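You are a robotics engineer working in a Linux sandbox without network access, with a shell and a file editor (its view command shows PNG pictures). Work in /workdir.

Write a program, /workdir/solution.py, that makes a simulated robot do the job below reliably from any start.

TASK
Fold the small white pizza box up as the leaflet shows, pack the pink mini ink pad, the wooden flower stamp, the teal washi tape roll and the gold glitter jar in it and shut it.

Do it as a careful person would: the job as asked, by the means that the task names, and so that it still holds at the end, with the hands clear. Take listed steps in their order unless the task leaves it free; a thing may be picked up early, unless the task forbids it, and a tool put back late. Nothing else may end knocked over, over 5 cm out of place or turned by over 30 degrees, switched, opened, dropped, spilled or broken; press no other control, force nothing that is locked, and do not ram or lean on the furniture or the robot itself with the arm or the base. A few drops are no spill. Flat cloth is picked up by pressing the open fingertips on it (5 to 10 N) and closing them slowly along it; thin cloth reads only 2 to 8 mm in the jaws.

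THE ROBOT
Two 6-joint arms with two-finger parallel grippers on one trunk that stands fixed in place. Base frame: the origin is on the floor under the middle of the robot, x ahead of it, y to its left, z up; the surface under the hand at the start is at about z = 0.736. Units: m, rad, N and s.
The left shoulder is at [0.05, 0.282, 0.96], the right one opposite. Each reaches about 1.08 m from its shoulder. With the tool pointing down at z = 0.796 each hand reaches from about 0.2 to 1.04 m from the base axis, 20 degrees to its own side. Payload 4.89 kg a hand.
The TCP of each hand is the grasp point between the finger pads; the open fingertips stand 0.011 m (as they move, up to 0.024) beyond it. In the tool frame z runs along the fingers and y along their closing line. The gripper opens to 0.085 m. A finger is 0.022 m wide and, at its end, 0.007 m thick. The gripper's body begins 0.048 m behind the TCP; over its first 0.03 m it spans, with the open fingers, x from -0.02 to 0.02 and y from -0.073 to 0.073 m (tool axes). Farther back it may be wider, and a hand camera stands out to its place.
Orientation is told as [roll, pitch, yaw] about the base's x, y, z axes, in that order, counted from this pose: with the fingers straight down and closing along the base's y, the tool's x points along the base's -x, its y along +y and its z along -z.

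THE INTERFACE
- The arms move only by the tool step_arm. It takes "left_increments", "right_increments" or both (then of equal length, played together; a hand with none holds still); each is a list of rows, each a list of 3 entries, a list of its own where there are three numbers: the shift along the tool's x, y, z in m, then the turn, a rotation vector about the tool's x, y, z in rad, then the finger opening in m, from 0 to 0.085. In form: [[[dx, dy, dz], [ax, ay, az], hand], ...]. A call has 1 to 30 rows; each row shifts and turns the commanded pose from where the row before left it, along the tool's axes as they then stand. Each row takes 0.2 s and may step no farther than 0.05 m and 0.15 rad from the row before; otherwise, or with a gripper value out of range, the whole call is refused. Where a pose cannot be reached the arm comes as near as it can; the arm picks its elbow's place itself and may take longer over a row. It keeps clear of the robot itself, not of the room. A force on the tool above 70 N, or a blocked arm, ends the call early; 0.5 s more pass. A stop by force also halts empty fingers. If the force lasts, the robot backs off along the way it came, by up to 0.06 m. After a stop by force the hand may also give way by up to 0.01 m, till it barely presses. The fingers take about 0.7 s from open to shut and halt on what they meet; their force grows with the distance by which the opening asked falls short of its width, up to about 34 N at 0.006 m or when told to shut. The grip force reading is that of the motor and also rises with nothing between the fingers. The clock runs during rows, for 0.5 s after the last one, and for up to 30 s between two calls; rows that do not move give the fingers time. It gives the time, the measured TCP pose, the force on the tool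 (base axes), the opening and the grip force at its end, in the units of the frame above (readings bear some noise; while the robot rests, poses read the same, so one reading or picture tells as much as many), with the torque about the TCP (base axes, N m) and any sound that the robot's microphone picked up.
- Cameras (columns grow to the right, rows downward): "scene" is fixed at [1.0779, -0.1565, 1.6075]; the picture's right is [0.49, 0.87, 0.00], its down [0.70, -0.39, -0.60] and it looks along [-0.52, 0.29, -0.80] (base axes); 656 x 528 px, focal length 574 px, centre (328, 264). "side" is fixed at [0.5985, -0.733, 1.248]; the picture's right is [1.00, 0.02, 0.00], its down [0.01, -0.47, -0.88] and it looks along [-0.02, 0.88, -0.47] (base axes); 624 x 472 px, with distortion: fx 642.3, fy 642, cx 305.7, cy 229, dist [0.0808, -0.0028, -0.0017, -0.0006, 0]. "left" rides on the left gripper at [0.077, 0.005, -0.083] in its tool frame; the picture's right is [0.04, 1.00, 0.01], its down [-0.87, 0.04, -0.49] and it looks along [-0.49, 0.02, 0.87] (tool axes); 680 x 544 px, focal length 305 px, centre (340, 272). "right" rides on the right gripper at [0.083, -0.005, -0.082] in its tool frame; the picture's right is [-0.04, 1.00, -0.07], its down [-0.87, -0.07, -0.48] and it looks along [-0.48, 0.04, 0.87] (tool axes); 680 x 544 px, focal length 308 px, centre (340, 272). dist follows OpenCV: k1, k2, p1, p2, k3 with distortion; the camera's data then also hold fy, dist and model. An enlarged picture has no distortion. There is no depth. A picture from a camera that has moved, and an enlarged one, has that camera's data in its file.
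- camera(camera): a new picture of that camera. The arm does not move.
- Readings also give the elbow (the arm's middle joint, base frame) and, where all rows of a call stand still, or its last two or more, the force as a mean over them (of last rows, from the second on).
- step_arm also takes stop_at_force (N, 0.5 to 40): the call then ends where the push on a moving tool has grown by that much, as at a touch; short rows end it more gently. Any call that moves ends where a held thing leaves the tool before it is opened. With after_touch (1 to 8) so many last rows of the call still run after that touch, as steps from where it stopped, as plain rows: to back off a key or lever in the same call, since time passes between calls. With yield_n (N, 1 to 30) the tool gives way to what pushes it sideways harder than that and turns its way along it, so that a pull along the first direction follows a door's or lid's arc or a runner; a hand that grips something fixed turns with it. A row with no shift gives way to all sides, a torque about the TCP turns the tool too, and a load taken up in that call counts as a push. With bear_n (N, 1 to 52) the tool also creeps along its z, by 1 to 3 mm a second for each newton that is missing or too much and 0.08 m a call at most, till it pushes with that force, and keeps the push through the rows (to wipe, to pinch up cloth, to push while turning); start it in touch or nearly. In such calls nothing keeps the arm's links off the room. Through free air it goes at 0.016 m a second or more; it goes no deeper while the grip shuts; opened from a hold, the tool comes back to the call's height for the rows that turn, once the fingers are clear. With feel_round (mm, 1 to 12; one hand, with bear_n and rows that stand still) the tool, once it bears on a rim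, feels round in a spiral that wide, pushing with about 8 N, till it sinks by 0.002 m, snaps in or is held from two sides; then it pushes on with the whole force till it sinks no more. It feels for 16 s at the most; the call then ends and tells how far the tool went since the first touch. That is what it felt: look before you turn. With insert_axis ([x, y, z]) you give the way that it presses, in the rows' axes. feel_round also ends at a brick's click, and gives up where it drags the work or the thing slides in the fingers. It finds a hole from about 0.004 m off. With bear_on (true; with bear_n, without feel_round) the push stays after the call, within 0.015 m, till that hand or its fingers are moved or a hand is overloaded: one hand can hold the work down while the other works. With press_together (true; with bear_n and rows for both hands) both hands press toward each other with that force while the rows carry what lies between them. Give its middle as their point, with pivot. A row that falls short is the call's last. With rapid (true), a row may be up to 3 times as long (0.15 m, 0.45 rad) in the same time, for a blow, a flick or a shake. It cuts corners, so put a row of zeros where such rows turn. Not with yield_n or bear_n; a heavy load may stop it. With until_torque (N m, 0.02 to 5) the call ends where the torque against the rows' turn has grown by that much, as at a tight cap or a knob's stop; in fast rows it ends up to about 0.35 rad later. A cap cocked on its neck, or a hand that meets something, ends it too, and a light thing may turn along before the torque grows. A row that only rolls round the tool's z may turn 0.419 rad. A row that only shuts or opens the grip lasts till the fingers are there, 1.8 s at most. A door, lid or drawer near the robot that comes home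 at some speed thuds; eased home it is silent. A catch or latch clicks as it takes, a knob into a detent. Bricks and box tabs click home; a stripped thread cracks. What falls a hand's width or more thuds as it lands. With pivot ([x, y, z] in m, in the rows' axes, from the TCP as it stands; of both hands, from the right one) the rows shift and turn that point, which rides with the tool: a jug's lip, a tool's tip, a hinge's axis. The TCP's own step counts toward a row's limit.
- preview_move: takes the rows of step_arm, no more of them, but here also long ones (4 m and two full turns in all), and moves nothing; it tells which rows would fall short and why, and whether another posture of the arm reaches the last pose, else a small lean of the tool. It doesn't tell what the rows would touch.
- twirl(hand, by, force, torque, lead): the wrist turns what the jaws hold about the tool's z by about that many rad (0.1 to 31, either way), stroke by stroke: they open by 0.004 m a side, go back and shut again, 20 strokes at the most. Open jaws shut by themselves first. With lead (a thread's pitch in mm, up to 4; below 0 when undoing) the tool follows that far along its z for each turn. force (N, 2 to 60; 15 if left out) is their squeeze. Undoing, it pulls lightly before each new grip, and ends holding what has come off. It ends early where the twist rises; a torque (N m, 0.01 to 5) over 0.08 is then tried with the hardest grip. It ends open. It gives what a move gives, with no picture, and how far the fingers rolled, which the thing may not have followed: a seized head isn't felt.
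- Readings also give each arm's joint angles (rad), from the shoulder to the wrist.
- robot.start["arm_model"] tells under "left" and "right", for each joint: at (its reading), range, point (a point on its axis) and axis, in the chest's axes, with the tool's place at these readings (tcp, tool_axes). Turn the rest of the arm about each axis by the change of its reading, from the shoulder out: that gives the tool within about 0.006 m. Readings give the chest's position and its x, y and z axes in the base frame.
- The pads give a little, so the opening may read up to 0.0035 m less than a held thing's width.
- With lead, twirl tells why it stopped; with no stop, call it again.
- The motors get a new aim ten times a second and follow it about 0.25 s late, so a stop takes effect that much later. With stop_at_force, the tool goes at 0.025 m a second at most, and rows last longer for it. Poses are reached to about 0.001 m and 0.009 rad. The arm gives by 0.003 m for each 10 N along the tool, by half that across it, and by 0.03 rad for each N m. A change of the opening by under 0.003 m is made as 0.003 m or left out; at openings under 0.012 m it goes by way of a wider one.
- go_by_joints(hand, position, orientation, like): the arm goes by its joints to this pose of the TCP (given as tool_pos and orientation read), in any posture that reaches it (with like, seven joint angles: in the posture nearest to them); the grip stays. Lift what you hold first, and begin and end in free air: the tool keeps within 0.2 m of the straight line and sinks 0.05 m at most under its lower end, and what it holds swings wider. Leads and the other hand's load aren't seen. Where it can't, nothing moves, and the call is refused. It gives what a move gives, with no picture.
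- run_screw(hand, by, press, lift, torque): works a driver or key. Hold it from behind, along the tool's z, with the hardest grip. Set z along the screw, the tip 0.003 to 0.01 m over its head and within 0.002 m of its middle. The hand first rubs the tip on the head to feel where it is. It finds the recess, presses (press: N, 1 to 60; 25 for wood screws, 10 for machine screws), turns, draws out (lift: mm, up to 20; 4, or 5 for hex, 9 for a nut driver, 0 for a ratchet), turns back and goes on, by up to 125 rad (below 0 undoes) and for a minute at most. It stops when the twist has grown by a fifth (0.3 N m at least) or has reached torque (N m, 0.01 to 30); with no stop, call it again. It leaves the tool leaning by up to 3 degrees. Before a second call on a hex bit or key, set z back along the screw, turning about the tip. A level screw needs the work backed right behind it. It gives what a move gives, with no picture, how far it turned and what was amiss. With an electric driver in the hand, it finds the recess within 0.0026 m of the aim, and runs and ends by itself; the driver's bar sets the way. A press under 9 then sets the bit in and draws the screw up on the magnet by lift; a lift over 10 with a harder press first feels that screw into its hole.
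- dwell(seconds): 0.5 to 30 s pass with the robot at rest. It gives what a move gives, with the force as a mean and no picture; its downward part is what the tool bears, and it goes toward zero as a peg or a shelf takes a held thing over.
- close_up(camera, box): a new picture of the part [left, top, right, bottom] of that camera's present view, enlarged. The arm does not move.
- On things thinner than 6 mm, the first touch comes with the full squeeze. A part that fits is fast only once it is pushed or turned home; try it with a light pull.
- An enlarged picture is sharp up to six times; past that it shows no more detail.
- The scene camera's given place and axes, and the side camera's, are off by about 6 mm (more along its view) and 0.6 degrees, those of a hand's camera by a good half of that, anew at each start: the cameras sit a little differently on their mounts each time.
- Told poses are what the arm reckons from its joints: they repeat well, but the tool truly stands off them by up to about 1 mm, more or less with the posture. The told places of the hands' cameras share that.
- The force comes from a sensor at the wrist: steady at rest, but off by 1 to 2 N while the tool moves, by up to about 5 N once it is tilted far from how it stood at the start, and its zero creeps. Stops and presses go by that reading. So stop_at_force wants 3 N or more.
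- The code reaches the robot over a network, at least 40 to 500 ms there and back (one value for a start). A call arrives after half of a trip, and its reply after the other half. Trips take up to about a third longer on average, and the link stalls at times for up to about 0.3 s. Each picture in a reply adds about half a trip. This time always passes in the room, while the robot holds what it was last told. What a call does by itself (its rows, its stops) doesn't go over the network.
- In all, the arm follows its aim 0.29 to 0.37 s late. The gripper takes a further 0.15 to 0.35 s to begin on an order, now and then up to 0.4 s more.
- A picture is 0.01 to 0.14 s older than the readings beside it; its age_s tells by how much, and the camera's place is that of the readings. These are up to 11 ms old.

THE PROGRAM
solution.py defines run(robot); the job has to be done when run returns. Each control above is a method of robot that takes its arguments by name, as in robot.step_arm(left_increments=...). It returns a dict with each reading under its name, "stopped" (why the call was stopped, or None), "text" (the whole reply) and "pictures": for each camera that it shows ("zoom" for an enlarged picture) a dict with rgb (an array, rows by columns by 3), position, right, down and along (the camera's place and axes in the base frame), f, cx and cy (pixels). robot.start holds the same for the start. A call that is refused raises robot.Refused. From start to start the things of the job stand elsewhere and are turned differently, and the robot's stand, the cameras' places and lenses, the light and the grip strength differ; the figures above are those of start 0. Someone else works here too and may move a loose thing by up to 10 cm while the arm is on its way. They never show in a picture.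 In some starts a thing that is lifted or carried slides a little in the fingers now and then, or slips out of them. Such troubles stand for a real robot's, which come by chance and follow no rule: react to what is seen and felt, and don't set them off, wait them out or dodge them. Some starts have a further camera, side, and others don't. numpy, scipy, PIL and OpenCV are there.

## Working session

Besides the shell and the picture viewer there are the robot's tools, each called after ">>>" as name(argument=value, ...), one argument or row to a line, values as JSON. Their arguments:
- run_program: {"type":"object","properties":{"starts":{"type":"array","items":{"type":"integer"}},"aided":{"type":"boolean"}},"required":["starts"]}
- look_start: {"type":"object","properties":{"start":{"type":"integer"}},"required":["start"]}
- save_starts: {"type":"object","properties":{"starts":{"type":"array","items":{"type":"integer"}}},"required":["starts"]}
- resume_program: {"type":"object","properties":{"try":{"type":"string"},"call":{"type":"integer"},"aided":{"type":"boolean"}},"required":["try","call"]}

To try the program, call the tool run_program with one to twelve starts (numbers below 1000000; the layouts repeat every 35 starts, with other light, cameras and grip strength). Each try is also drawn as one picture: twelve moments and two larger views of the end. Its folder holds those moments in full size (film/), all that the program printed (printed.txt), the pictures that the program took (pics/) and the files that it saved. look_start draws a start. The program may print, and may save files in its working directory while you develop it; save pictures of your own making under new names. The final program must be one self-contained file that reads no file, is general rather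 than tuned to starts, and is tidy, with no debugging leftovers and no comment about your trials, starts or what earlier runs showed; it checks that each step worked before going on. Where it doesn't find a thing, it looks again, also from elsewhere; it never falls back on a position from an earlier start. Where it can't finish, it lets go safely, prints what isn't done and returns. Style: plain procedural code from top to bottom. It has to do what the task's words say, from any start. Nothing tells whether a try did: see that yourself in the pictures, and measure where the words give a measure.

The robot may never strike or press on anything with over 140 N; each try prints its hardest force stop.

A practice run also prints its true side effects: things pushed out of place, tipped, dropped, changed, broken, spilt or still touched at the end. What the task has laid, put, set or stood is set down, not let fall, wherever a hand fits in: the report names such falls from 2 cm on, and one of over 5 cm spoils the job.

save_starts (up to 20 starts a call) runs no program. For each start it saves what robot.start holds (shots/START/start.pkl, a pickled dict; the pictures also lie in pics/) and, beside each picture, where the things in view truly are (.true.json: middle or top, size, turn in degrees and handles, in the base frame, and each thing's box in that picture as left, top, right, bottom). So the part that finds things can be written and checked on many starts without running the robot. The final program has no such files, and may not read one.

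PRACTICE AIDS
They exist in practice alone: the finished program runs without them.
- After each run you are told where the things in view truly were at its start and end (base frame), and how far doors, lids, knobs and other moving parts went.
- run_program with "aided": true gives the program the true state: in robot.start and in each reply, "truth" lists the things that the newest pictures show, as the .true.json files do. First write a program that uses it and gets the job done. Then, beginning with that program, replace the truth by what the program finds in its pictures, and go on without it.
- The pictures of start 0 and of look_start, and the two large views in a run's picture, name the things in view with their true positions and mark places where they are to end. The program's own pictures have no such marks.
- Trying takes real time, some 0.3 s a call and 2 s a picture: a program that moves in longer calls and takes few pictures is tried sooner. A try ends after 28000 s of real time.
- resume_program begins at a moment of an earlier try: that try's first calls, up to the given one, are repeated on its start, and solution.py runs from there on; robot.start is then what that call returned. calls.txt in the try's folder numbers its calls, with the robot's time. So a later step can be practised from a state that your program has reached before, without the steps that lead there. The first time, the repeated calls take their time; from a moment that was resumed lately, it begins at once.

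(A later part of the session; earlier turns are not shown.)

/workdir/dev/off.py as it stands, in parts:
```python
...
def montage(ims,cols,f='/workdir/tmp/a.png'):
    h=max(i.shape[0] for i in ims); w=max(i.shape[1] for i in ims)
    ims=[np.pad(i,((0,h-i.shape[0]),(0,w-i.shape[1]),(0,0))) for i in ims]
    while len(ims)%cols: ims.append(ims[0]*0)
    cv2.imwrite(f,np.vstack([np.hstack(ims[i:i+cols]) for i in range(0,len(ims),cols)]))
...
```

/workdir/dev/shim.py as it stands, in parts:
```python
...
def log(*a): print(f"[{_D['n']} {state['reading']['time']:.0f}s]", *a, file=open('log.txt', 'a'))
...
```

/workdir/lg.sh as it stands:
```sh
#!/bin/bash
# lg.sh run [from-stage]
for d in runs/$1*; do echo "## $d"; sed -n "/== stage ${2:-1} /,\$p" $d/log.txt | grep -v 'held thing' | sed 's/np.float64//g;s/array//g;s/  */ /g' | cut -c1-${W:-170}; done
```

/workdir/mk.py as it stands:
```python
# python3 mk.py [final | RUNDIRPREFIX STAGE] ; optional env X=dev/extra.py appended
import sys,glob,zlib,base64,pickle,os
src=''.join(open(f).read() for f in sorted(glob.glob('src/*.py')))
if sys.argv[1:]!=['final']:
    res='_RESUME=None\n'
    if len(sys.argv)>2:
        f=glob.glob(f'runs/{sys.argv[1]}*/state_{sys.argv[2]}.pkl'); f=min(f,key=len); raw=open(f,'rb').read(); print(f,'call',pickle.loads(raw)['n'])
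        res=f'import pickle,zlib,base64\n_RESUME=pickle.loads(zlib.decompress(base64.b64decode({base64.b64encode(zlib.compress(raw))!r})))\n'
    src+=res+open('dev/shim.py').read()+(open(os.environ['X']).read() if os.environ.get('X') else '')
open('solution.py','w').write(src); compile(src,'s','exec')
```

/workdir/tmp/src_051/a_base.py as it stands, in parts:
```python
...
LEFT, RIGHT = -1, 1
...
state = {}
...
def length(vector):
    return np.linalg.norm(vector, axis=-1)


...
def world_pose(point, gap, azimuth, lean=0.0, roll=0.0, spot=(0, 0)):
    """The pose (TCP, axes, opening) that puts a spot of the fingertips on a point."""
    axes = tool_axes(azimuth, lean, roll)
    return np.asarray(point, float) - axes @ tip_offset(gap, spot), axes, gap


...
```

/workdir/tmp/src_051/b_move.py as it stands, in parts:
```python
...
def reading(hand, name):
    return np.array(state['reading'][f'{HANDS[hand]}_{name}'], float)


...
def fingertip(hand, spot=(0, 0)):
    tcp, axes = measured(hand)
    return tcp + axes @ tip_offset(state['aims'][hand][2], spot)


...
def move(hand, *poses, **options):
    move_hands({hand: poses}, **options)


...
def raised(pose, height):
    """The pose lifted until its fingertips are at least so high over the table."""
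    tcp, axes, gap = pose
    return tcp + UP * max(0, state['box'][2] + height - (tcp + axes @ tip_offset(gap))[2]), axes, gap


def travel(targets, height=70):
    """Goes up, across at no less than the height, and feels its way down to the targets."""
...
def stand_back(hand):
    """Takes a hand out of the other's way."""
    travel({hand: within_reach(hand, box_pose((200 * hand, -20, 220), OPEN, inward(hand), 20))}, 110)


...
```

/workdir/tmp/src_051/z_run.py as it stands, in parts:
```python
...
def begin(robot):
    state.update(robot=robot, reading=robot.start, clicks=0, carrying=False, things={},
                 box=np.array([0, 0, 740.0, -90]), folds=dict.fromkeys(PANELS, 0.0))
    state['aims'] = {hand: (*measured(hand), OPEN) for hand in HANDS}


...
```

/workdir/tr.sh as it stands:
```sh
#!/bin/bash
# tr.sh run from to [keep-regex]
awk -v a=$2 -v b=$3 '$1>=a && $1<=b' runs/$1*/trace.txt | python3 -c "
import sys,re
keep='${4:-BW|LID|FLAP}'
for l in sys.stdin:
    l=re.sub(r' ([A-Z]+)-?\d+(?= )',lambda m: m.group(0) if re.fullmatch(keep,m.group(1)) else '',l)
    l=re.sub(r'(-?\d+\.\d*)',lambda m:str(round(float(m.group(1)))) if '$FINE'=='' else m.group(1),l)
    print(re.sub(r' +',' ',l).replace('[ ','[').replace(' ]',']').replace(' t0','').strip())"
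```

>>> run_program(
  starts=[62,48,72,74,76,77,79,80],
  aided=true,
)

```text
start 62: the program ran to its end; ended at 1388 s after 554 calls; force stops 0; side effects: none; picture: runs/052_start62/film.png
truly, at the start (base frame, m): small white pizza box middle [0.823, 0.204, 0.748], turned -5.0 degrees; pink mini ink pad middle [0.746, -0.119, 0.765], turned 162.0 degrees; small white pizza box inside top [0.823, 0.205, 0.75], turned -5.0 degrees; wooden flower stamp middle [0.651, -0.193, 0.767], turned 176.0 degrees; teal washi tape roll middle [0.648, -0.067, 0.765], turned 26.0 degrees; gold glitter jar middle [0.629, -0.123, 0.769], turned 140.0 degrees; small white pizza box left back ear middle [0.737, 0.312, 0.748], turned to 0.0 degrees (shut 90.0, open 0.0); small white pizza box left side middle [0.727, 0.212, 0.748], turned to 0.0 degrees (shut 90.0, open 0.0); small white pizza box left lid wing middle [0.755, 0.41, 0.748], turned to 0.0 degrees (shut 90.0, open 0.0); small goods board middle [0.671, -0.127, 0.751], turned -136.0 degrees; small white pizza box left front ear middle [0.718, 0.11, 0.748], turned to -0.0 degrees (shut 90.0, open 0.0); small white pizza box back wall middle [0.832, 0.304, 0.748], turned to -0.0 degrees (shut 90.0, open 0.0); small white pizza box lid middle [0.841, 0.4, 0.748], turned to 0.0 degrees (shut 90.0, open 0.0); flowered tea towel middle [0.777, -0.473, 0.768], its own corners [[0.788, -0.324, 0.748], [0.833, -0.461, 0.749], [0.706, -0.542, 0.748], [0.796, -0.475, 0.81]], 22% lying open
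truly, at the end (base frame, m): small white pizza box middle [0.656, 0.124, 0.748], turned -86.0 degrees; pink mini ink pad middle [0.688, 0.154, 0.76], turned 96.0 degrees; small white pizza box inside top [0.657, 0.124, 0.75], turned -86.0 degrees; wooden flower stamp middle [0.621, 0.157, 0.762], turned -86.0 degrees; teal washi tape roll middle [0.627, 0.089, 0.759], turned -19.0 degrees; gold glitter jar middle [0.692, 0.086, 0.764], turned -176.0 degrees; small white pizza box left lid wing middle [0.655, 0.196, 0.771], turned to 89.8 degrees (shut 90.0, open 0.0); small white pizza box right lid wing middle [0.665, 0.053, 0.771], turned to 93.8 degrees (shut 90.0, open 0.0); small white pizza box left side middle [0.65, 0.2, 0.768], turned to 89.0 degrees (shut 90.0, open 0.0); small white pizza box right side middle [0.661, 0.047, 0.768], turned to 89.0 degrees (shut 90.0, open 0.0); small white pizza box lid middle [0.662, 0.124, 0.786], turned to 93.6 degrees (shut 90.0, open 0.0); small white pizza box wall top middle [0.577, 0.118, 0.788], turned to 76.9 degrees (shut 90.0, open 0.0); small white pizza box left back ear middle [0.73, 0.184, 0.768], turned to 89.2 degrees (shut 90.0, open 0.0); small white pizza box right back ear middle [0.738, 0.075, 0.768], turned to 89.2 degrees (shut 90.0, open 0.0); small white pizza box left front ear middle [0.574, 0.17, 0.768], turned to 89.5 degrees (shut 90.0, open 0.0); small white pizza box right front ear middle [0.581, 0.065, 0.768], turned to 89.5 degrees (shut 90.0, open 0.0)
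truly, parts that move: small white pizza box left back ear turns from 90 (shut) to 0 (open) degrees: 0 at the start, -23.4 to 152.9 on the way, 89.2 at the end; small white pizza box left side turns from 90 (shut) to 0 (open) degrees: 0 at the start, 0 to 144.2 on the way, 89 at the end; small white pizza box left lid wing turns from 90 (shut) to 0 (open) degrees: 0 at the start, 0 to 161.4 on the way, 89.8 at the end; small white pizza box left front ear turns from 90 (shut) to 0 (open) degrees: -0 at the start, -23.4 to 150.6 on the way, 89.5 at the end; small white pizza box back wall turns from 90 (shut) to 0 (open) degrees: -0 at the start, -0.7 to 90.6 on the way, 87.7 at the end; small white pizza box lid turns from 90 (shut) to 0 (open) degrees: 0 at the start, -1 to 93.6 on the way, 93.6 at the end; small white pizza box front wall turns from 90 (shut) to 0 (open) degrees: -0 at the start, -0.1 to 90.8 on the way, 89.4 at the end; small white pizza box wall top turns from 90 (shut) to 0 (open) degrees: 0 at the start, 0 to 79.5 on the way, 76.9 at the end
The box is folded, packed and shut.

start 48: the program ran to its end; ended at 1673 s after 558 calls; force stops 0; side effects: none; picture: runs/052_start48/film.png
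truly, at the start (base frame, m): small white pizza box middle [0.782, 0.181, 0.733], turned -140.0 degrees; pink mini ink pad middle [0.776, -0.109, 0.751], turned 178.0 degrees; small white pizza box inside top [0.783, 0.179, 0.734], turned -140.0 degrees; wooden flower stamp middle [0.736, -0.168, 0.752], turned -12.0 degrees; teal washi tape roll middle [0.677, -0.101, 0.749], turned -171.0 degrees; gold glitter jar middle [0.634, -0.171, 0.754], turned 174.0 degrees; small goods board middle [0.708, -0.132, 0.735], turned -113.0 degrees; small white pizza box right front ear middle [0.642, 0.198, 0.733], turned to 0.0 degrees (shut 90.0, open 0.0); small white pizza box inner wall middle [0.688, 0.294, 0.733], turned to 0.0 degrees (shut 90.0, open 0.0); small white pizza box wall top middle [0.702, 0.276, 0.733], turned to 0.0 degrees (shut 90.0, open 0.0); small white pizza box front wall middle [0.717, 0.259, 0.733], turned to -0.0 degrees (shut 90.0, open 0.0); small white pizza box right side middle [0.707, 0.119, 0.733], turned to 0.0 degrees (shut 90.0, open 0.0); small white pizza box right lid wing middle [0.842, -0.028, 0.733], turned to 0.0 degrees (shut 90.0, open 0.0); small white pizza box left front ear middle [0.79, 0.321, 0.733], turned to 0.0 degrees (shut 90.0, open 0.0); flowered tea towel middle [0.761, -0.5, 0.752], its own corners [[0.777, -0.351, 0.732], [0.818, -0.49, 0.734], [0.688, -0.567, 0.732], [0.78, -0.503, 0.795]], 22% lying open; small white pizza box right back ear middle [0.772, 0.042, 0.733], turned to 0.0 degrees (shut 90.0, open 0.0)
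truly, at the end (base frame, m): small white pizza box middle [0.621, 0.112, 0.733], turned -86.0 degrees; pink mini ink pad middle [0.654, 0.144, 0.745], turned 93.0 degrees; small white pizza box inside top [0.622, 0.113, 0.734], turned -86.0 degrees; wooden flower stamp middle [0.67, 0.011, 0.744], turned -92.0 degrees; teal washi tape roll middle [0.594, 0.078, 0.744], turned 139.0 degrees; gold glitter jar middle [0.659, 0.076, 0.748], turned -132.0 degrees; small white pizza box left side middle [0.615, 0.189, 0.752], turned to 88.7 degrees (shut 90.0, open 0.0); small white pizza box left lid wing middle [0.774, 0.195, 0.823], turned to 90.3 degrees (shut 90.0, open 0.0); small white pizza box left front ear middle [0.539, 0.16, 0.753], turned to 89.5 degrees (shut 90.0, open 0.0); small white pizza box left back ear middle [0.697, 0.173, 0.753], turned to 84.2 degrees (shut 90.0, open 0.0); small white pizza box wall top middle [0.542, 0.107, 0.772], turned to 79.7 degrees (shut 90.0, open 0.0); small white pizza box inner wall middle [0.546, 0.107, 0.754], turned to 99.1 degrees (shut 90.0, open 0.0); small white pizza box front wall middle [0.539, 0.107, 0.752], turned to 89.3 degrees (shut 90.0, open 0.0); small white pizza box lid middle [0.787, 0.124, 0.811], turned to -0.2 degrees (shut 90.0, open 0.0); small white pizza box back wall middle [0.716, 0.119, 0.746], turned to 42.5 degrees (shut 90.0, open 0.0); small white pizza box lid flap middle [0.841, 0.128, 0.877], turned to 58.2 degrees (shut 90.0, open 0.0)
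truly, parts that move: small white pizza box right front ear turns from 90 (shut) to 0 (open) degrees: 0 at the start, -16.9 to 153.7 on the way, 89.5 at the end; small white pizza box inner wall turns from 90 (shut) to 0 (open) degrees: 0 at the start, 0 to 126.2 on the way, 99.1 at the end; small white pizza box wall top turns from 90 (shut) to 0 (open) degrees: 0 at the start, -0.1 to 79.9 on the way, 79.7 at the end; small white pizza box front wall turns from 90 (shut) to 0 (open) degrees: -0 at the start, -0.1 to 90.8 on the way, 89.3 at the end; small white pizza box right side turns from 90 (shut) to 0 (open) degrees: 0 at the start, 0 to 141.8 on the way, 88.4 at the end; small white pizza box right lid wing turns from 90 (shut) to 0 (open) degrees: 0 at the start, 0 to 157.8 on the way, 94.4 at the end; small white pizza box left front ear turns from 90 (shut) to 0 (open) degrees: 0 at the start, -23 to 153.4 on the way, 89.5 at the end; small white pizza box right back ear turns from 90 (shut) to 0 (open) degrees: 0 at the start, -16.9 to 154.8 on the way, 83.9 at the end
Not done: packing the things, shutting the box (the stamp is not to be found).

start 72: the program ran to its end; ended at 1539 s after 572 calls; force stops 0; side effects: none; picture: runs/052_start72/film.png
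truly, at the start (base frame, m): small white pizza box middle [0.707, 0.189, 0.745], turned -33.0 degrees; pink mini ink pad middle [0.789, -0.096, 0.762], turned -37.0 degrees; small white pizza box inside top [0.708, 0.19, 0.747], turned -33.0 degrees; wooden flower stamp middle [0.792, -0.168, 0.765], turned -170.0 degrees; teal washi tape roll middle [0.686, -0.113, 0.762], turned -35.0 degrees; gold glitter jar middle [0.698, -0.172, 0.766], turned -89.0 degrees; small white pizza box left front ear middle [0.571, 0.156, 0.745], turned to -0.0 degrees (shut 90.0, open 0.0); small white pizza box left side middle [0.627, 0.242, 0.745], turned to 0.0 degrees (shut 90.0, open 0.0); small white pizza box front wall middle [0.652, 0.104, 0.745], turned to -0.0 degrees (shut 90.0, open 0.0); small white pizza box wall top middle [0.639, 0.085, 0.745], turned to 0.0 degrees (shut 90.0, open 0.0); small white pizza box inner wall middle [0.627, 0.066, 0.745], turned to 0.0 degrees (shut 90.0, open 0.0); small white pizza box left back ear middle [0.682, 0.326, 0.745], turned to 0.0 degrees (shut 90.0, open 0.0); small goods board middle [0.743, -0.144, 0.748], turned -87.0 degrees; small white pizza box right front ear middle [0.732, 0.051, 0.745], turned to -0.0 degrees (shut 90.0, open 0.0); small white pizza box back wall middle [0.763, 0.274, 0.745], turned to -0.0 degrees (shut 90.0, open 0.0); small white pizza box right side middle [0.788, 0.137, 0.745], turned to 0.0 degrees (shut 90.0, open 0.0)
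truly, at the end (base frame, m): small white pizza box middle [0.619, 0.179, 0.745], turned -81.0 degrees; pink mini ink pad middle [0.651, 0.213, 0.757], turned 8.0 degrees; small white pizza box inside top [0.62, 0.179, 0.747], turned -81.0 degrees; wooden flower stamp middle [0.582, 0.209, 0.759], turned -81.0 degrees; teal washi tape roll middle [0.593, 0.144, 0.757], turned -87.0 degrees; gold glitter jar middle [0.662, 0.145, 0.761], turned -41.0 degrees; small white pizza box right lid wing middle [0.633, 0.11, 0.768], turned to 95.4 degrees (shut 90.0, open 0.0); small white pizza box left lid wing middle [0.612, 0.249, 0.768], turned to 95.5 degrees (shut 90.0, open 0.0); small white pizza box right side middle [0.63, 0.103, 0.765], turned to 89.0 degrees (shut 90.0, open 0.0); small white pizza box left side middle [0.607, 0.255, 0.765], turned to 89.0 degrees (shut 90.0, open 0.0); small white pizza box lid middle [0.624, 0.18, 0.783], turned to 92.4 degrees (shut 90.0, open 0.0); small white pizza box wall top middle [0.541, 0.167, 0.785], turned to 77.8 degrees (shut 90.0, open 0.0); small white pizza box left back ear middle [0.688, 0.245, 0.765], turned to 89.4 degrees (shut 90.0, open 0.0); small white pizza box right back ear middle [0.704, 0.137, 0.765], turned to 89.4 degrees (shut 90.0, open 0.0); small white pizza box right front ear middle [0.549, 0.115, 0.765], turned to 89.5 degrees (shut 90.0, open 0.0); small white pizza box left front ear middle [0.533, 0.219, 0.765], turned to 89.5 degrees (shut 90.0, open 0.0)
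truly, parts that move: small white pizza box left front ear turns from 90 (shut) to 0 (open) degrees: -0 at the start, -21.9 to 154.5 on the way, 89.5 at the end; small white pizza box left side turns from 90 (shut) to 0 (open) degrees: 0 at the start, 0 to 143.6 on the way, 89 at the end; small white pizza box front wall turns from 90 (shut) to 0 (open) degrees: -0 at the start, -0 to 90.8 on the way, 89.4 at the end; small white pizza box wall top turns from 90 (shut) to 0 (open) degrees: 0 at the start, -0.8 to 80.1 on the way, 77.8 at the end; small white pizza box inner wall turns from 90 (shut) to 0 (open) degrees: 0 at the start, -1.1 to 126.8 on the way, 100.9 at the end; small white pizza box left back ear turns from 90 (shut) to 0 (open) degrees: 0 at the start, -21.9 to 154.2 on the way, 89.4 at the end; small white pizza box right front ear turns from 90 (shut) to 0 (open) degrees: -0 at the start, -19 to 154.3 on the way, 89.5 at the end; small white pizza box back wall turns from 90 (shut) to 0 (open) degrees: -0 at the start, -0.9 to 90.6 on the way, 88.9 at the end
The box is folded, packed and shut.

start 74: the program ran to its end; ended at 1418 s after 534 calls; force stops 0; side effects: none; picture: runs/052_start74/film.png
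truly, at the start (base frame, m): small white pizza box middle [0.543, 0.205, 0.732], turned -58.0 degrees; pink mini ink pad middle [0.665, -0.143, 0.75], turned 140.0 degrees; small white pizza box inside top [0.544, 0.206, 0.734], turned -58.0 degrees; wooden flower stamp middle [0.619, -0.218, 0.751], turned -70.0 degrees; teal washi tape roll middle [0.583, -0.117, 0.75], turned -102.0 degrees; gold glitter jar middle [0.55, -0.195, 0.752], turned -14.0 degrees; small white pizza box back wall middle [0.628, 0.26, 0.732], turned to -0.0 degrees (shut 90.0, open 0.0); small white pizza box right back ear middle [0.679, 0.179, 0.732], turned to 0.0 degrees (shut 90.0, open 0.0); small goods board middle [0.625, -0.172, 0.735], turned -118.0 degrees; small white pizza box right side middle [0.595, 0.124, 0.732], turned to 0.0 degrees (shut 90.0, open 0.0); small white pizza box lid middle [0.709, 0.311, 0.732], turned to 0.0 degrees (shut 90.0, open 0.0); small white pizza box right lid wing middle [0.758, 0.24, 0.732], turned to 0.0 degrees (shut 90.0, open 0.0); small white pizza box left back ear middle [0.576, 0.34, 0.732], turned to 0.0 degrees (shut 90.0, open 0.0); small white pizza box left side middle [0.491, 0.287, 0.732], turned to 0.0 degrees (shut 90.0, open 0.0); small white pizza box left lid wing middle [0.665, 0.386, 0.732], turned to 0.0 degrees (shut 90.0, open 0.0); small white pizza box front wall middle [0.458, 0.151, 0.732], turned to -0.0 degrees (shut 90.0, open 0.0)
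truly, at the end (base frame, m): small white pizza box middle [0.544, 0.199, 0.732], turned -76.0 degrees; pink mini ink pad middle [0.568, 0.236, 0.745], turned 104.0 degrees; small white pizza box inside top [0.546, 0.2, 0.734], turned -76.0 degrees; wooden flower stamp middle [0.502, 0.226, 0.746], turned -76.0 degrees; teal washi tape roll middle [0.524, 0.16, 0.745], turned -138.0 degrees; gold glitter jar middle [0.589, 0.168, 0.747], turned 40.0 degrees; small white pizza box right lid wing middle [0.566, 0.132, 0.755], turned to 96.1 degrees (shut 90.0, open 0.0); small white pizza box left lid wing middle [0.531, 0.269, 0.755], turned to 96.0 degrees (shut 90.0, open 0.0); small white pizza box right side middle [0.563, 0.125, 0.752], turned to 89.2 degrees (shut 90.0, open 0.0); small white pizza box left side middle [0.525, 0.274, 0.752], turned to 89.2 degrees (shut 90.0, open 0.0); small white pizza box lid middle [0.55, 0.201, 0.769], turned to 93.9 degrees (shut 90.0, open 0.0); small white pizza box right back ear middle [0.633, 0.166, 0.752], turned to 90.7 degrees (shut 90.0, open 0.0); small white pizza box left back ear middle [0.606, 0.271, 0.752], turned to 90.7 degrees (shut 90.0, open 0.0); small white pizza box wall top middle [0.468, 0.18, 0.772], turned to 77.4 degrees (shut 90.0, open 0.0); small white pizza box right front ear middle [0.481, 0.129, 0.752], turned to 89.5 degrees (shut 90.0, open 0.0); small white pizza box left front ear middle [0.455, 0.231, 0.752], turned to 89.5 degrees (shut 90.0, open 0.0)
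truly, parts that move: small white pizza box back wall turns from 90 (shut) to 0 (open) degrees: -0 at the start, -0.4 to 90.6 on the way, 87.7 at the end; small white pizza box right back ear turns from 90 (shut) to 0 (open) degrees: 0 at the start, -22.8 to 154.7 on the way, 90.7 at the end; small white pizza box right side turns from 90 (shut) to 0 (open) degrees: 0 at the start, 0 to 143.9 on the way, 89.2 at the end; small white pizza box lid turns from 90 (shut) to 0 (open) degrees: 0 at the start, 0 to 93.9 on the way, 93.9 at the end; small white pizza box right lid wing turns from 90 (shut) to 0 (open) degrees: 0 at the start, 0 to 160.6 on the way, 96.1 at the end; small white pizza box left back ear turns from 90 (shut) to 0 (open) degrees: 0 at the start, -22.1 to 156.9 on the way, 90.7 at the end; small white pizza box left side turns from 90 (shut) to 0 (open) degrees: 0 at the start, 0 to 143.7 on the way, 89.2 at the end; small white pizza box left lid wing turns from 90 (shut) to 0 (open) degrees: 0 at the start, 0 to 160.6 on the way, 96 at the end
The box is folded, packed and shut.

start 76: the program ran to its end; ended at 288 s after 144 calls; force stops 0; side effects: none; picture: runs/052_start76/film.png
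truly, at the start (base frame, m): small white pizza box middle [0.672, 0.204, 0.735], turned -92.0 degrees; pink mini ink pad middle [0.621, -0.18, 0.751], turned 18.0 degrees; small white pizza box inside top [0.674, 0.204, 0.736], turned -92.0 degrees; wooden flower stamp middle [0.532, -0.118, 0.754], turned 97.0 degrees; teal washi tape roll middle [0.543, -0.188, 0.752], turned -67.0 degrees; gold glitter jar middle [0.584, -0.133, 0.755], turned 112.0 degrees; small goods board middle [0.56, -0.164, 0.737], turned 104.0 degrees; small white pizza box left side middle [0.675, 0.3, 0.735], turned to 0.0 degrees (shut 90.0, open 0.0); flowered tea towel middle [0.632, -0.501, 0.755], its own corners [[0.649, -0.351, 0.734], [0.689, -0.491, 0.736], [0.558, -0.566, 0.735], [0.651, -0.503, 0.797]], 22% lying open; small white pizza box left front ear middle [0.573, 0.304, 0.735], turned to 0.0 degrees (shut 90.0, open 0.0); small white pizza box front wall middle [0.571, 0.208, 0.735], turned to -0.0 degrees (shut 90.0, open 0.0); small white pizza box wall top middle [0.548, 0.208, 0.735], turned to 0.0 degrees (shut 90.0, open 0.0); small white pizza box left back ear middle [0.776, 0.296, 0.735], turned to 0.0 degrees (shut 90.0, open 0.0); small white pizza box back wall middle [0.773, 0.201, 0.735], turned to -0.0 degrees (shut 90.0, open 0.0); small white pizza box inner wall middle [0.525, 0.209, 0.735], turned to 0.0 degrees (shut 90.0, open 0.0); small white pizza box right side middle [0.669, 0.108, 0.735], turned to 0.0 degrees (shut 90.0, open 0.0)
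truly, at the end (base frame, m): small white pizza box middle [0.624, 0.199, 0.735], turned -87.0 degrees; pink mini ink pad middle [0.621, -0.18, 0.751], turned 18.0 degrees; small white pizza box inside top [0.626, 0.199, 0.736], turned -87.0 degrees; wooden flower stamp middle [0.532, -0.118, 0.754], turned 97.0 degrees; teal washi tape roll middle [0.543, -0.188, 0.752], turned -67.0 degrees; gold glitter jar middle [0.584, -0.133, 0.755], turned 112.0 degrees; small white pizza box left side middle [0.619, 0.295, 0.735], turned to 0.0 degrees (shut 90.0, open 0.0); small white pizza box right side middle [0.63, 0.103, 0.735], turned to 0.0 degrees (shut 90.0, open 0.0); small white pizza box left back ear middle [0.72, 0.301, 0.735], turned to 0.0 degrees (shut 90.0, open 0.0); small white pizza box right back ear middle [0.73, 0.109, 0.735], turned to -0.0 degrees (shut 90.0, open 0.0); small white pizza box back wall middle [0.726, 0.205, 0.735], turned to -0.0 degrees (shut 90.0, open 0.0); small white pizza box left front ear middle [0.517, 0.29, 0.735], turned to 0.0 degrees (shut 90.0, open 0.0); small white pizza box right front ear middle [0.527, 0.098, 0.735], turned to 0.0 degrees (shut 90.0, open 0.0); small white pizza box front wall middle [0.523, 0.194, 0.735], turned to -0.0 degrees (shut 90.0, open 0.0); small white pizza box left lid wing middle [0.819, 0.297, 0.735], turned to 0.0 degrees (shut 90.0, open 0.0); small white pizza box right lid wing middle [0.829, 0.124, 0.735], turned to 0.0 degrees (shut 90.0, open 0.0)
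truly, parts that move: small white pizza box left side turns from 90 (shut) to 0 (open) degrees: 0 at the start, 0 to 0 on the way, 0 at the end; small white pizza box left front ear turns from 90 (shut) to 0 (open) degrees: 0 at the start, 0 to 0 on the way, 0 at the end; small white pizza box front wall turns from 90 (shut) to 0 (open) degrees: -0 at the start, -0 to -0 on the way, -0 at the end; small white pizza box wall top turns from 90 (shut) to 0 (open) degrees: 0 at the start, 0 to 0 on the way, 0 at the end; small white pizza box left back ear turns from 90 (shut) to 0 (open) degrees: 0 at the start, 0 to 0 on the way, 0 at the end; small white pizza box back wall turns from 90 (shut) to 0 (open) degrees: -0 at the start, -0 to -0 on the way, -0 at the end; small white pizza box inner wall turns from 90 (shut) to 0 (open) degrees: 0 at the start, 0 to 0 on the way, 0 at the end; small white pizza box right side turns from 90 (shut) to 0 (open) degrees: 0 at the start, 0 to 0 on the way, 0 at the end
Not done: folding the box, packing the things, shutting the box (the flat box cannot be turned to face the robot).

start 77: the program ran to its end; ended at 251 s after 142 calls; force stops 0; side effects: none; picture: runs/052_start77/film.png
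truly, at the start (base frame, m): small white pizza box middle [0.496, 0.044, 0.737], turned -46.0 degrees; pink mini ink pad middle [0.439, -0.303, 0.754], turned 27.0 degrees; small white pizza box inside top [0.498, 0.045, 0.738], turned -46.0 degrees; wooden flower stamp middle [0.398, -0.241, 0.757], turned 7.0 degrees; teal washi tape roll middle [0.51, -0.26, 0.754], turned -23.0 degrees; gold glitter jar middle [0.482, -0.173, 0.757], turned -153.0 degrees; flowered tea towel middle [0.567, -0.608, 0.757], its own corners [[0.585, -0.459, 0.736], [0.624, -0.598, 0.738], [0.493, -0.673, 0.737], [0.586, -0.61, 0.799]], 22% lying open; small white pizza box back wall middle [0.569, 0.114, 0.737], turned to -0.0 degrees (shut 90.0, open 0.0); small white pizza box right back ear middle [0.635, 0.045, 0.737], turned to 0.0 degrees (shut 90.0, open 0.0); small white pizza box right side middle [0.563, -0.026, 0.737], turned to 0.0 degrees (shut 90.0, open 0.0); small white pizza box left back ear middle [0.502, 0.182, 0.737], turned to 0.0 degrees (shut 90.0, open 0.0); small white pizza box left side middle [0.43, 0.113, 0.737], turned to 0.0 degrees (shut 90.0, open 0.0); small white pizza box lid middle [0.638, 0.181, 0.737], turned to 0.0 degrees (shut 90.0, open 0.0); small white pizza box right lid wing middle [0.7, 0.12, 0.737], turned to 0.0 degrees (shut 90.0, open 0.0); small white pizza box left lid wing middle [0.58, 0.245, 0.737], turned to 0.0 degrees (shut 90.0, open 0.0); small white pizza box front wall middle [0.424, -0.027, 0.737], turned to -0.0 degrees (shut 90.0, open 0.0)
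truly, at the end (base frame, m): small white pizza box middle [0.495, 0.047, 0.737], turned -48.0 degrees; pink mini ink pad middle [0.439, -0.303, 0.754], turned 27.0 degrees; small white pizza box inside top [0.496, 0.048, 0.738], turned -48.0 degrees; wooden flower stamp middle [0.398, -0.241, 0.757], turned 7.0 degrees; teal washi tape roll middle [0.51, -0.26, 0.754], turned -23.0 degrees; gold glitter jar middle [0.482, -0.173, 0.757], turned -153.0 degrees; small white pizza box right side middle [0.559, -0.025, 0.737], turned to 0.0 degrees (shut 90.0, open 0.0); small white pizza box left back ear middle [0.506, 0.185, 0.737], turned to -0.0 degrees (shut 90.0, open 0.0); small white pizza box left side middle [0.43, 0.118, 0.737], turned to 0.0 degrees (shut 90.0, open 0.0); small white pizza box right back ear middle [0.633, 0.043, 0.737], turned to 0.0 degrees (shut 90.0, open 0.0); small white pizza box back wall middle [0.57, 0.114, 0.737], turned to -0.0 degrees (shut 90.0, open 0.0); small white pizza box right front ear middle [0.482, -0.093, 0.737], turned to 0.0 degrees (shut 90.0, open 0.0); small white pizza box front wall middle [0.419, -0.021, 0.737], turned to 0.0 degrees (shut 90.0, open 0.0); small white pizza box left lid wing middle [0.586, 0.245, 0.737], turned to 0.0 degrees (shut 90.0, open 0.0); small white pizza box wall top middle [0.402, -0.036, 0.737], turned to -0.0 degrees (shut 90.0, open 0.0); small white pizza box left front ear middle [0.354, 0.05, 0.737], turned to 0.0 degrees (shut 90.0, open 0.0)
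truly, parts that move: small white pizza box back wall turns from 90 (shut) to 0 (open) degrees: -0 at the start, -0 to -0 on the way, -0 at the end; small white pizza box right back ear turns from 90 (shut) to 0 (open) degrees: 0 at the start, 0 to 0 on the way, 0 at the end; small white pizza box right side turns from 90 (shut) to 0 (open) degrees: 0 at the start, 0 to 0 on the way, 0 at the end; small white pizza box left back ear turns from 90 (shut) to 0 (open) degrees: 0 at the start, 0 to 0 on the way, -0 at the end; small white pizza box left side turns from 90 (shut) to 0 (open) degrees: 0 at the start, 0 to 0 on the way, 0 at the end; small white pizza box lid turns from 90 (shut) to 0 (open) degrees: 0 at the start, 0 to 0 on the way, 0 at the end; small white pizza box right lid wing turns from 90 (shut) to 0 (open) degrees: 0 at the start, 0 to 0 on the way, 0 at the end; small white pizza box left lid wing turns from 90 (shut) to 0 (open) degrees: 0 at the start, 0 to 0 on the way, 0 at the end
Not done: folding the box, packing the things, shutting the box (the flat box cannot be turned to face the robot).

start 79: the program ran to its end; ended at 252 s after 146 calls; force stops 0; side effects: none; picture: runs/052_start79/film.png
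truly, at the start (base frame, m): small white pizza box middle [0.734, 0.166, 0.75], turned -11.0 degrees; pink mini ink pad middle [0.797, -0.05, 0.769], turned -68.0 degrees; small white pizza box inside top [0.735, 0.167, 0.752], turned -11.0 degrees; wooden flower stamp middle [0.818, -0.159, 0.769], turned 25.0 degrees; teal washi tape roll middle [0.714, -0.077, 0.768], turned 16.0 degrees; gold glitter jar middle [0.735, -0.171, 0.771], turned -123.0 degrees; small white pizza box left lid wing middle [0.688, 0.378, 0.75], turned to 0.0 degrees (shut 90.0, open 0.0); small white pizza box left back ear middle [0.66, 0.283, 0.75], turned to 0.0 degrees (shut 90.0, open 0.0); small white pizza box lid middle [0.772, 0.359, 0.75], turned to 0.0 degrees (shut 90.0, open 0.0); small white pizza box back wall middle [0.754, 0.265, 0.75], turned to -0.0 degrees (shut 90.0, open 0.0); small white pizza box left side middle [0.64, 0.184, 0.75], turned to 0.0 degrees (shut 90.0, open 0.0); small white pizza box lid flap middle [0.79, 0.449, 0.75], turned to 0.0 degrees (shut 90.0, open 0.0); small white pizza box right lid wing middle [0.858, 0.345, 0.75], turned to 0.0 degrees (shut 90.0, open 0.0); small white pizza box right back ear middle [0.848, 0.246, 0.75], turned to 0.0 degrees (shut 90.0, open 0.0); small white pizza box right side middle [0.829, 0.147, 0.75], turned to 0.0 degrees (shut 90.0, open 0.0); small white pizza box left front ear middle [0.62, 0.084, 0.75], turned to -0.0 degrees (shut 90.0, open 0.0)
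truly, at the end (base frame, m): small white pizza box middle [0.719, 0.177, 0.75], turned -15.0 degrees; pink mini ink pad middle [0.797, -0.05, 0.769], turned -68.0 degrees; small white pizza box inside top [0.719, 0.178, 0.752], turned -15.0 degrees; wooden flower stamp middle [0.818, -0.159, 0.769], turned 25.0 degrees; teal washi tape roll middle [0.714, -0.077, 0.768], turned 16.0 degrees; gold glitter jar middle [0.735, -0.171, 0.771], turned -123.0 degrees; small white pizza box left back ear middle [0.651, 0.298, 0.75], turned to 0.0 degrees (shut 90.0, open 0.0); small white pizza box back wall middle [0.744, 0.275, 0.75], turned to 0.0 degrees (shut 90.0, open 0.0); small white pizza box right front ear middle [0.786, 0.053, 0.75], turned to -0.0 degrees (shut 90.0, open 0.0); small white pizza box front wall middle [0.693, 0.079, 0.75], turned to -0.0 degrees (shut 90.0, open 0.0); small white pizza box right side middle [0.812, 0.153, 0.75], turned to 0.0 degrees (shut 90.0, open 0.0); small white pizza box wall top middle [0.687, 0.057, 0.75], turned to 0.0 degrees (shut 90.0, open 0.0); small white pizza box left lid wing middle [0.685, 0.392, 0.75], turned to 0.0 degrees (shut 90.0, open 0.0); small white pizza box inner wall middle [0.682, 0.035, 0.75], turned to 0.0 degrees (shut 90.0, open 0.0); small white pizza box left side middle [0.626, 0.201, 0.75], turned to 0.0 degrees (shut 90.0, open 0.0); small white pizza box lid middle [0.769, 0.368, 0.75], turned to 0.0 degrees (shut 90.0, open 0.0)
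truly, parts that move: small white pizza box left lid wing turns from 90 (shut) to 0 (open) degrees: 0 at the start, 0 to 0 on the way, 0 at the end; small white pizza box left back ear turns from 90 (shut) to 0 (open) degrees: 0 at the start, 0 to 0 on the way, 0 at the end; small white pizza box lid turns from 90 (shut) to 0 (open) degrees: 0 at the start, 0 to 0 on the way, 0 at the end; small white pizza box back wall turns from 90 (shut) to 0 (open) degrees: -0 at the start, -0 to -0 on the way, 0 at the end; small white pizza box left side turns from 90 (shut) to 0 (open) degrees: 0 at the start, 0 to 0 on the way, 0 at the end; small white pizza box lid flap turns from 90 (shut) to 0 (open) degrees: 0 at the start, 0 to 0 on the way, 0 at the end; small white pizza box right lid wing turns from 90 (shut) to 0 (open) degrees: 0 at the start, 0 to 0 on the way, 0 at the end; small white pizza box right back ear turns from 90 (shut) to 0 (open) degrees: 0 at the start, 0 to 0 on the way, 0 at the end
Not done: folding the box, packing the things, shutting the box (the flat box cannot be turned to face the robot).

start 80: the program ran to its end; ended at 272 s after 129 calls; force stops 9, the hardest at 199 N; side effects: none; picture: runs/052_start80/film.png
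truly, at the start (base frame, m): small white pizza box middle [0.47, 0.283, 0.737], turned 10.0 degrees; pink mini ink pad middle [0.453, 0.006, 0.753], turned 72.0 degrees; small white pizza box inside top [0.47, 0.285, 0.738], turned 10.0 degrees; wooden flower stamp middle [0.542, -0.046, 0.755], turned 6.0 degrees; teal washi tape roll middle [0.429, -0.09, 0.753], turned -126.0 degrees; gold glitter jar middle [0.501, -0.105, 0.757], turned -25.0 degrees; small white pizza box right back ear middle [0.548, 0.398, 0.737], turned to 0.0 degrees (shut 90.0, open 0.0); small white pizza box back wall middle [0.453, 0.383, 0.737], turned to -0.0 degrees (shut 90.0, open 0.0); small white pizza box right lid wing middle [0.522, 0.495, 0.737], turned to 0.0 degrees (shut 90.0, open 0.0); small white pizza box lid middle [0.437, 0.477, 0.737], turned to 0.0 degrees (shut 90.0, open 0.0); small white pizza box right side middle [0.565, 0.299, 0.737], turned to 0.0 degrees (shut 90.0, open 0.0); small white pizza box left back ear middle [0.359, 0.366, 0.737], turned to 0.0 degrees (shut 90.0, open 0.0); small goods board middle [0.501, -0.053, 0.739], turned -16.0 degrees; small white pizza box left lid wing middle [0.351, 0.465, 0.737], turned to 0.0 degrees (shut 90.0, open 0.0); small white pizza box lid flap middle [0.421, 0.568, 0.737], turned to 0.0 degrees (shut 90.0, open 0.0); small white pizza box left side middle [0.375, 0.267, 0.737], turned to 0.0 degrees (shut 90.0, open 0.0)
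truly, at the end (base frame, m): small white pizza box middle [0.47, 0.283, 0.737], turned 10.0 degrees; pink mini ink pad middle [0.453, 0.006, 0.753], turned 72.0 degrees; small white pizza box inside top [0.47, 0.285, 0.738], turned 10.0 degrees; wooden flower stamp middle [0.542, -0.046, 0.755], turned 6.0 degrees; teal washi tape roll middle [0.429, -0.09, 0.753], turned -126.0 degrees; gold glitter jar middle [0.501, -0.105, 0.757], turned -25.0 degrees; small white pizza box back wall middle [0.453, 0.383, 0.737], turned to -0.0 degrees (shut 90.0, open 0.0); small white pizza box front wall middle [0.487, 0.183, 0.737], turned to 0.0 degrees (shut 90.0, open 0.0); small white pizza box wall top middle [0.491, 0.161, 0.737], turned to -0.0 degrees (shut 90.0, open 0.0); small white pizza box left back ear middle [0.359, 0.366, 0.737], turned to 0.0 degrees (shut 90.0, open 0.0); small white pizza box lid middle [0.437, 0.477, 0.737], turned to -0.0 degrees (shut 90.0, open 0.0); small white pizza box right front ear middle [0.582, 0.198, 0.737], turned to 0.0 degrees (shut 90.0, open 0.0); small white pizza box inner wall middle [0.495, 0.138, 0.737], turned to -0.0 degrees (shut 90.0, open 0.0); small white pizza box right side middle [0.565, 0.299, 0.737], turned to 0.0 degrees (shut 90.0, open 0.0); small white pizza box left lid wing middle [0.351, 0.465, 0.737], turned to 0.0 degrees (shut 90.0, open 0.0); small white pizza box right back ear middle [0.548, 0.398, 0.737], turned to 0.0 degrees (shut 90.0, open 0.0)
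truly, parts that move: small white pizza box right back ear turns from 90 (shut) to 0 (open) degrees: 0 at the start, 0 to 0 on the way, 0 at the end; small white pizza box back wall turns from 90 (shut) to 0 (open) degrees: -0 at the start, -0 to -0 on the way, -0 at the end; small white pizza box right lid wing turns from 90 (shut) to 0 (open) degrees: 0 at the start, 0 to 0 on the way, 0 at the end; small white pizza box lid turns from 90 (shut) to 0 (open) degrees: 0 at the start, 0 to 0 on the way, -0 at the end; small white pizza box right side turns from 90 (shut) to 0 (open) degrees: 0 at the start, 0 to 0 on the way, 0 at the end; small white pizza box left back ear turns from 90 (shut) to 0 (open) degrees: 0 at the start, 0 to 0 on the way, 0 at the end; small white pizza box left lid wing turns from 90 (shut) to 0 (open) degrees: 0 at the start, 0 to 0 on the way, 0 at the end; small white pizza box lid flap turns from 90 (shut) to 0 (open) degrees: 0 at the start, 0 to 0 on the way, 0 at the end
Not done: folding the box, packing the things, shutting the box (the flat box cannot be turned to face the robot).
```

```bash
cd /workdir; W=190 ./lg.sh 052_start80 2 | head -7; ./tr.sh 052_start80 24 34 X | head -9; ./tr.sh 052_start77 25 30 X; W=120 ./lg.sh 052_start48 16 | grep -v 'best_pose\|footing' | tail -22 | cut -c1-100
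```

```text
## runs/052_start80
[24 49s] == stage 2 turn_blank () [470.8 282.8 735. 9.6]
[24 49s] best_pose [470.8 202.8 735. -82. ]
[27 62s] >> ['stopped in row 4 (left hand): the force on the tool passed its limit at 199 N (the readings are from af
[28 64s] >> ['stopped in row 1 (left hand): the force on the tool passed its limit at 71 N (the readings are from aft
[31 65s] look d [ 0.2 1.5 -0. ] q0.82 | true [-1.3 -1.1 2. ] y10 t0
[35 77s] >> ['stopped in row 2 (left hand): the force on the tool passed its limit at 187 N (the readings are from af
25 l[-109 139 103] F[1 0 0] g0 r[88 -144 102] F[0 0 0] g0 true [-1 0 2] y10
26 l[-108 139 6] F[0 0 0] g0 r[88 -144 6] F[0 0 1] g0 true [-1 0 2] y10
27 l[-107 140 3] F[4 1 4] g0 r[88 -144 1] F[2 -1 1] g0 true [-1 0 2] y10
28 l[-109 139 0] F[0 0 0] g0 r[87 -144 1] F[-1 0 0] g0 true [-1 0 2] y10
29 true [-1 0 2] y10
32 l[-109 140 91] F[0 0 0] g0 r[88 -144 90] F[-1 0 0] g0 true [-1 -1 2] y10
33 l[-109 140 6] F[0 0 0] g0 r[88 -144 6] F[0 -1 0] g0 true [-1 -1 2] y10
34 l[-109 140 0] F[-1 -1 8] g0 r[88 -144 0] F[0 0 3] g0 true [-1 -1 2] y10
25 l[-109 140 104] F[0 0 0] g0 r[88 -145 103] F[0 0 0] g0 true [-1 0 2] y-46
26 l[-110 140 6] F[0 0 0] g0 r[88 -145 6] F[0 -1 0] g0 true [-1 0 2] y-46
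27 l[-110 139 0] F[-1 0 4] g0 r[88 -145 0] F[0 -1 3] g0 true [-1 0 2] y-46
28 l[-109 139 0] F[1 0 0] g0 r[88 -145 0] F[-1 0 1] g0 true [-1 0 2] y-46
29 l[-109 140 5] F[1 0 0] g0 r[88 -145 5] F[0 -1 0] g0 true [-1 0 2] y-46
30 l[-79 58 173] F[0 1 0] g85 r[79 2 174] F[0 -1 0] g85 true [-1 0 2] y-46
[414 1195s] spot 150 i83/1 s81/0 g92/0
[428 1237s] look d [-0. -0.1 -0.1] q0.84 | LS89 RS88 LBE84 RBE84 LFE90 RFE90 WT80 IW99 LW90 RW94 tru
[428 1237s] spot 62 t73/2 g88/1
[429 1248s] pack ink pad [ 7.5 90. ]
[433 1257s] spot 150 i86/1 s80/0
[447 1304s] look d [-0.1 0.1 0. ] q0.82 | LS89 RS88 LBE84 RBE84 LFE90 RFE90 WT80 IW99 LW90 RW94 true
[447 1304s] spot 62 t75/3 i77/1 g90/1
[448 1314s] pack stamp [ 7.5 -10. ]
[452 1324s] spot 150 s81/0
[465 1360s] look d [ 0.2 0.2 -0.1] q0.81 | LS89 RS88 LBE84 RBE84 LFE90 RFE90 WT80 IW99 LW90 RW94 tru
[465 1360s] spot 62 t75/2 i77/1 g90/1
[467 1371s] pack stamp [ 7.5 -10. ]
[471 1381s] spot 150
[483 1407s] spot 400 g90/3 t83/5 i87/1 s57/117
[488 1439s] spot 150 t87/2 i82/4 g91/3
[500 1464s] spot 400 g91/3 t83/5 i88/1 s59/117
[505 1496s] spot 150 t87/2 i82/4 g91/2
[518 1523s] spot 400 g91/3 t82/3 i88/1 s58/117
[523 1556s] spot 150 t87/2 i82/4 g91/3
[536 1583s] spot 400 g91/3 t82/5 i88/1 s56/117
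[541 1616s] spot 150 t87/2 i81/4 g91/3
[553 1641s] spot 400 g90/3 t85/5 i87/1 s58/117
```

```bash
cd /workdir && ls runs/052_start80/film; python3 - <<'E'
exec(open('/workdir/dev/off.py').read())
fs=sorted(glob.glob('runs/052_start80/film/*'))
montage([cv2.resize(cv2.imread(f),None,fx=.6,fy=.6) for f in fs[1:7]],3)
E
```

```text
00_0s.png
01_23s.png
02_47s.png
03_62s.png
04_83s.png
05_102s.png
06_125s.png
07_152s.png
08_181s.png
09_201s.png
10_241s.png
11_272s.png
```

View /workdir/tmp/a.png

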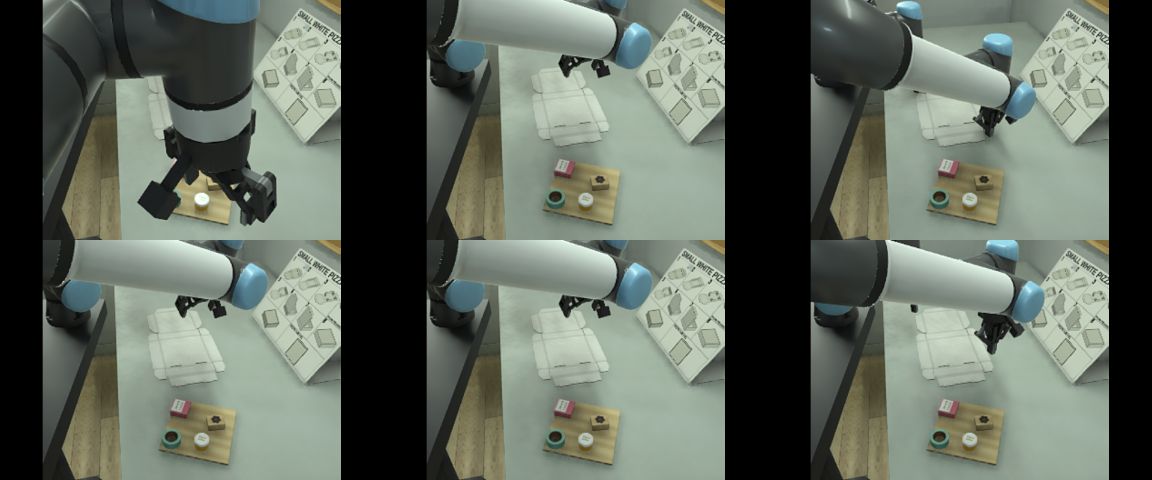

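```bash
cd /workdir; python3 an.py 052_start7[24] | cut -c1-420;  cat > dev/x2.py <<'E'
def run(robot):
    begin(robot); z0=state['box'][2]
    stand_back(RIGHT)
    for gap,roll in ((70,5),(40,10),(85,4)):
        for spot in ((660,560),(520,640),(335,250)):
            P=lambda dx,dy,z: world_pose((spot[0]+dx,spot[1]+dy-(60 if spot[0]<400 else 0)*0-(25 if spot[0]<400 else 0),z0+z),gap,-40,0,roll,(0,-gap/2))
            ok=True
            try:
                travel({LEFT:P(0,0,6)},40)
                for z in (2,0.5,-1,-2.5):
                    move(LEFT,P(0,0,z),step=1.5,wait=2,stop_at_force=20)
                    f=reading(LEFT,'ft_force'); out=[f"z{z} at {fingertip(LEFT,(0,-gap/2))[2]-z0:.1f} F{f}"]
                    if z<0:
                        for d in ((-20,0),(-20,-20),(0,-20),(0,0)):
                            move(LEFT,P(*d,z),step=5,stop_at_force=20); out.append(f"{length(reading(LEFT,'ft_force')):.0f}")
                        log(gap,spot,*out)
            except Blocked as e:
                log(gap,spot,'STOP',z,str(e)[:80]); ok=False
            move(LEFT,raised(state['aims'][LEFT],30))
            if not ok: break
E
X=dev/x2.py python3 mk.py 052_start80 2
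```

```text
052_start72 Fmax35@238 2:turn_blan looks10 [28 stopped in row 5 (right hand): the force on the tool chan [38 stopped in row 2 (left hand): the force on the tool chang [48 stopped in row 12 (right hand): the force on the tool cha [57 stopped in row 9 (right hand): the force on the tool chan [67 stopped in row 5 (right hand): the force on the tool chan [77 stopped in row 2 (right hand): the force on the tool chan [87 s
052_start74 Fmax35@254 2:turn_blan looks11 [29 stopped in row 7 (left hand): the force on the tool chang [39 stopped in row 3 (left hand): the force on the tool chang [48 stopped in row 6 (left hand): the force on the tool chang [58 stopped in row 3 (left hand): the force on the tool chang [68 stopped in row 3 (left hand): the force on the tool chang [78 stopped in row 3 (left hand): the force on the tool chang [88 s
runs/052_start80/state_2.pkl call 24
```

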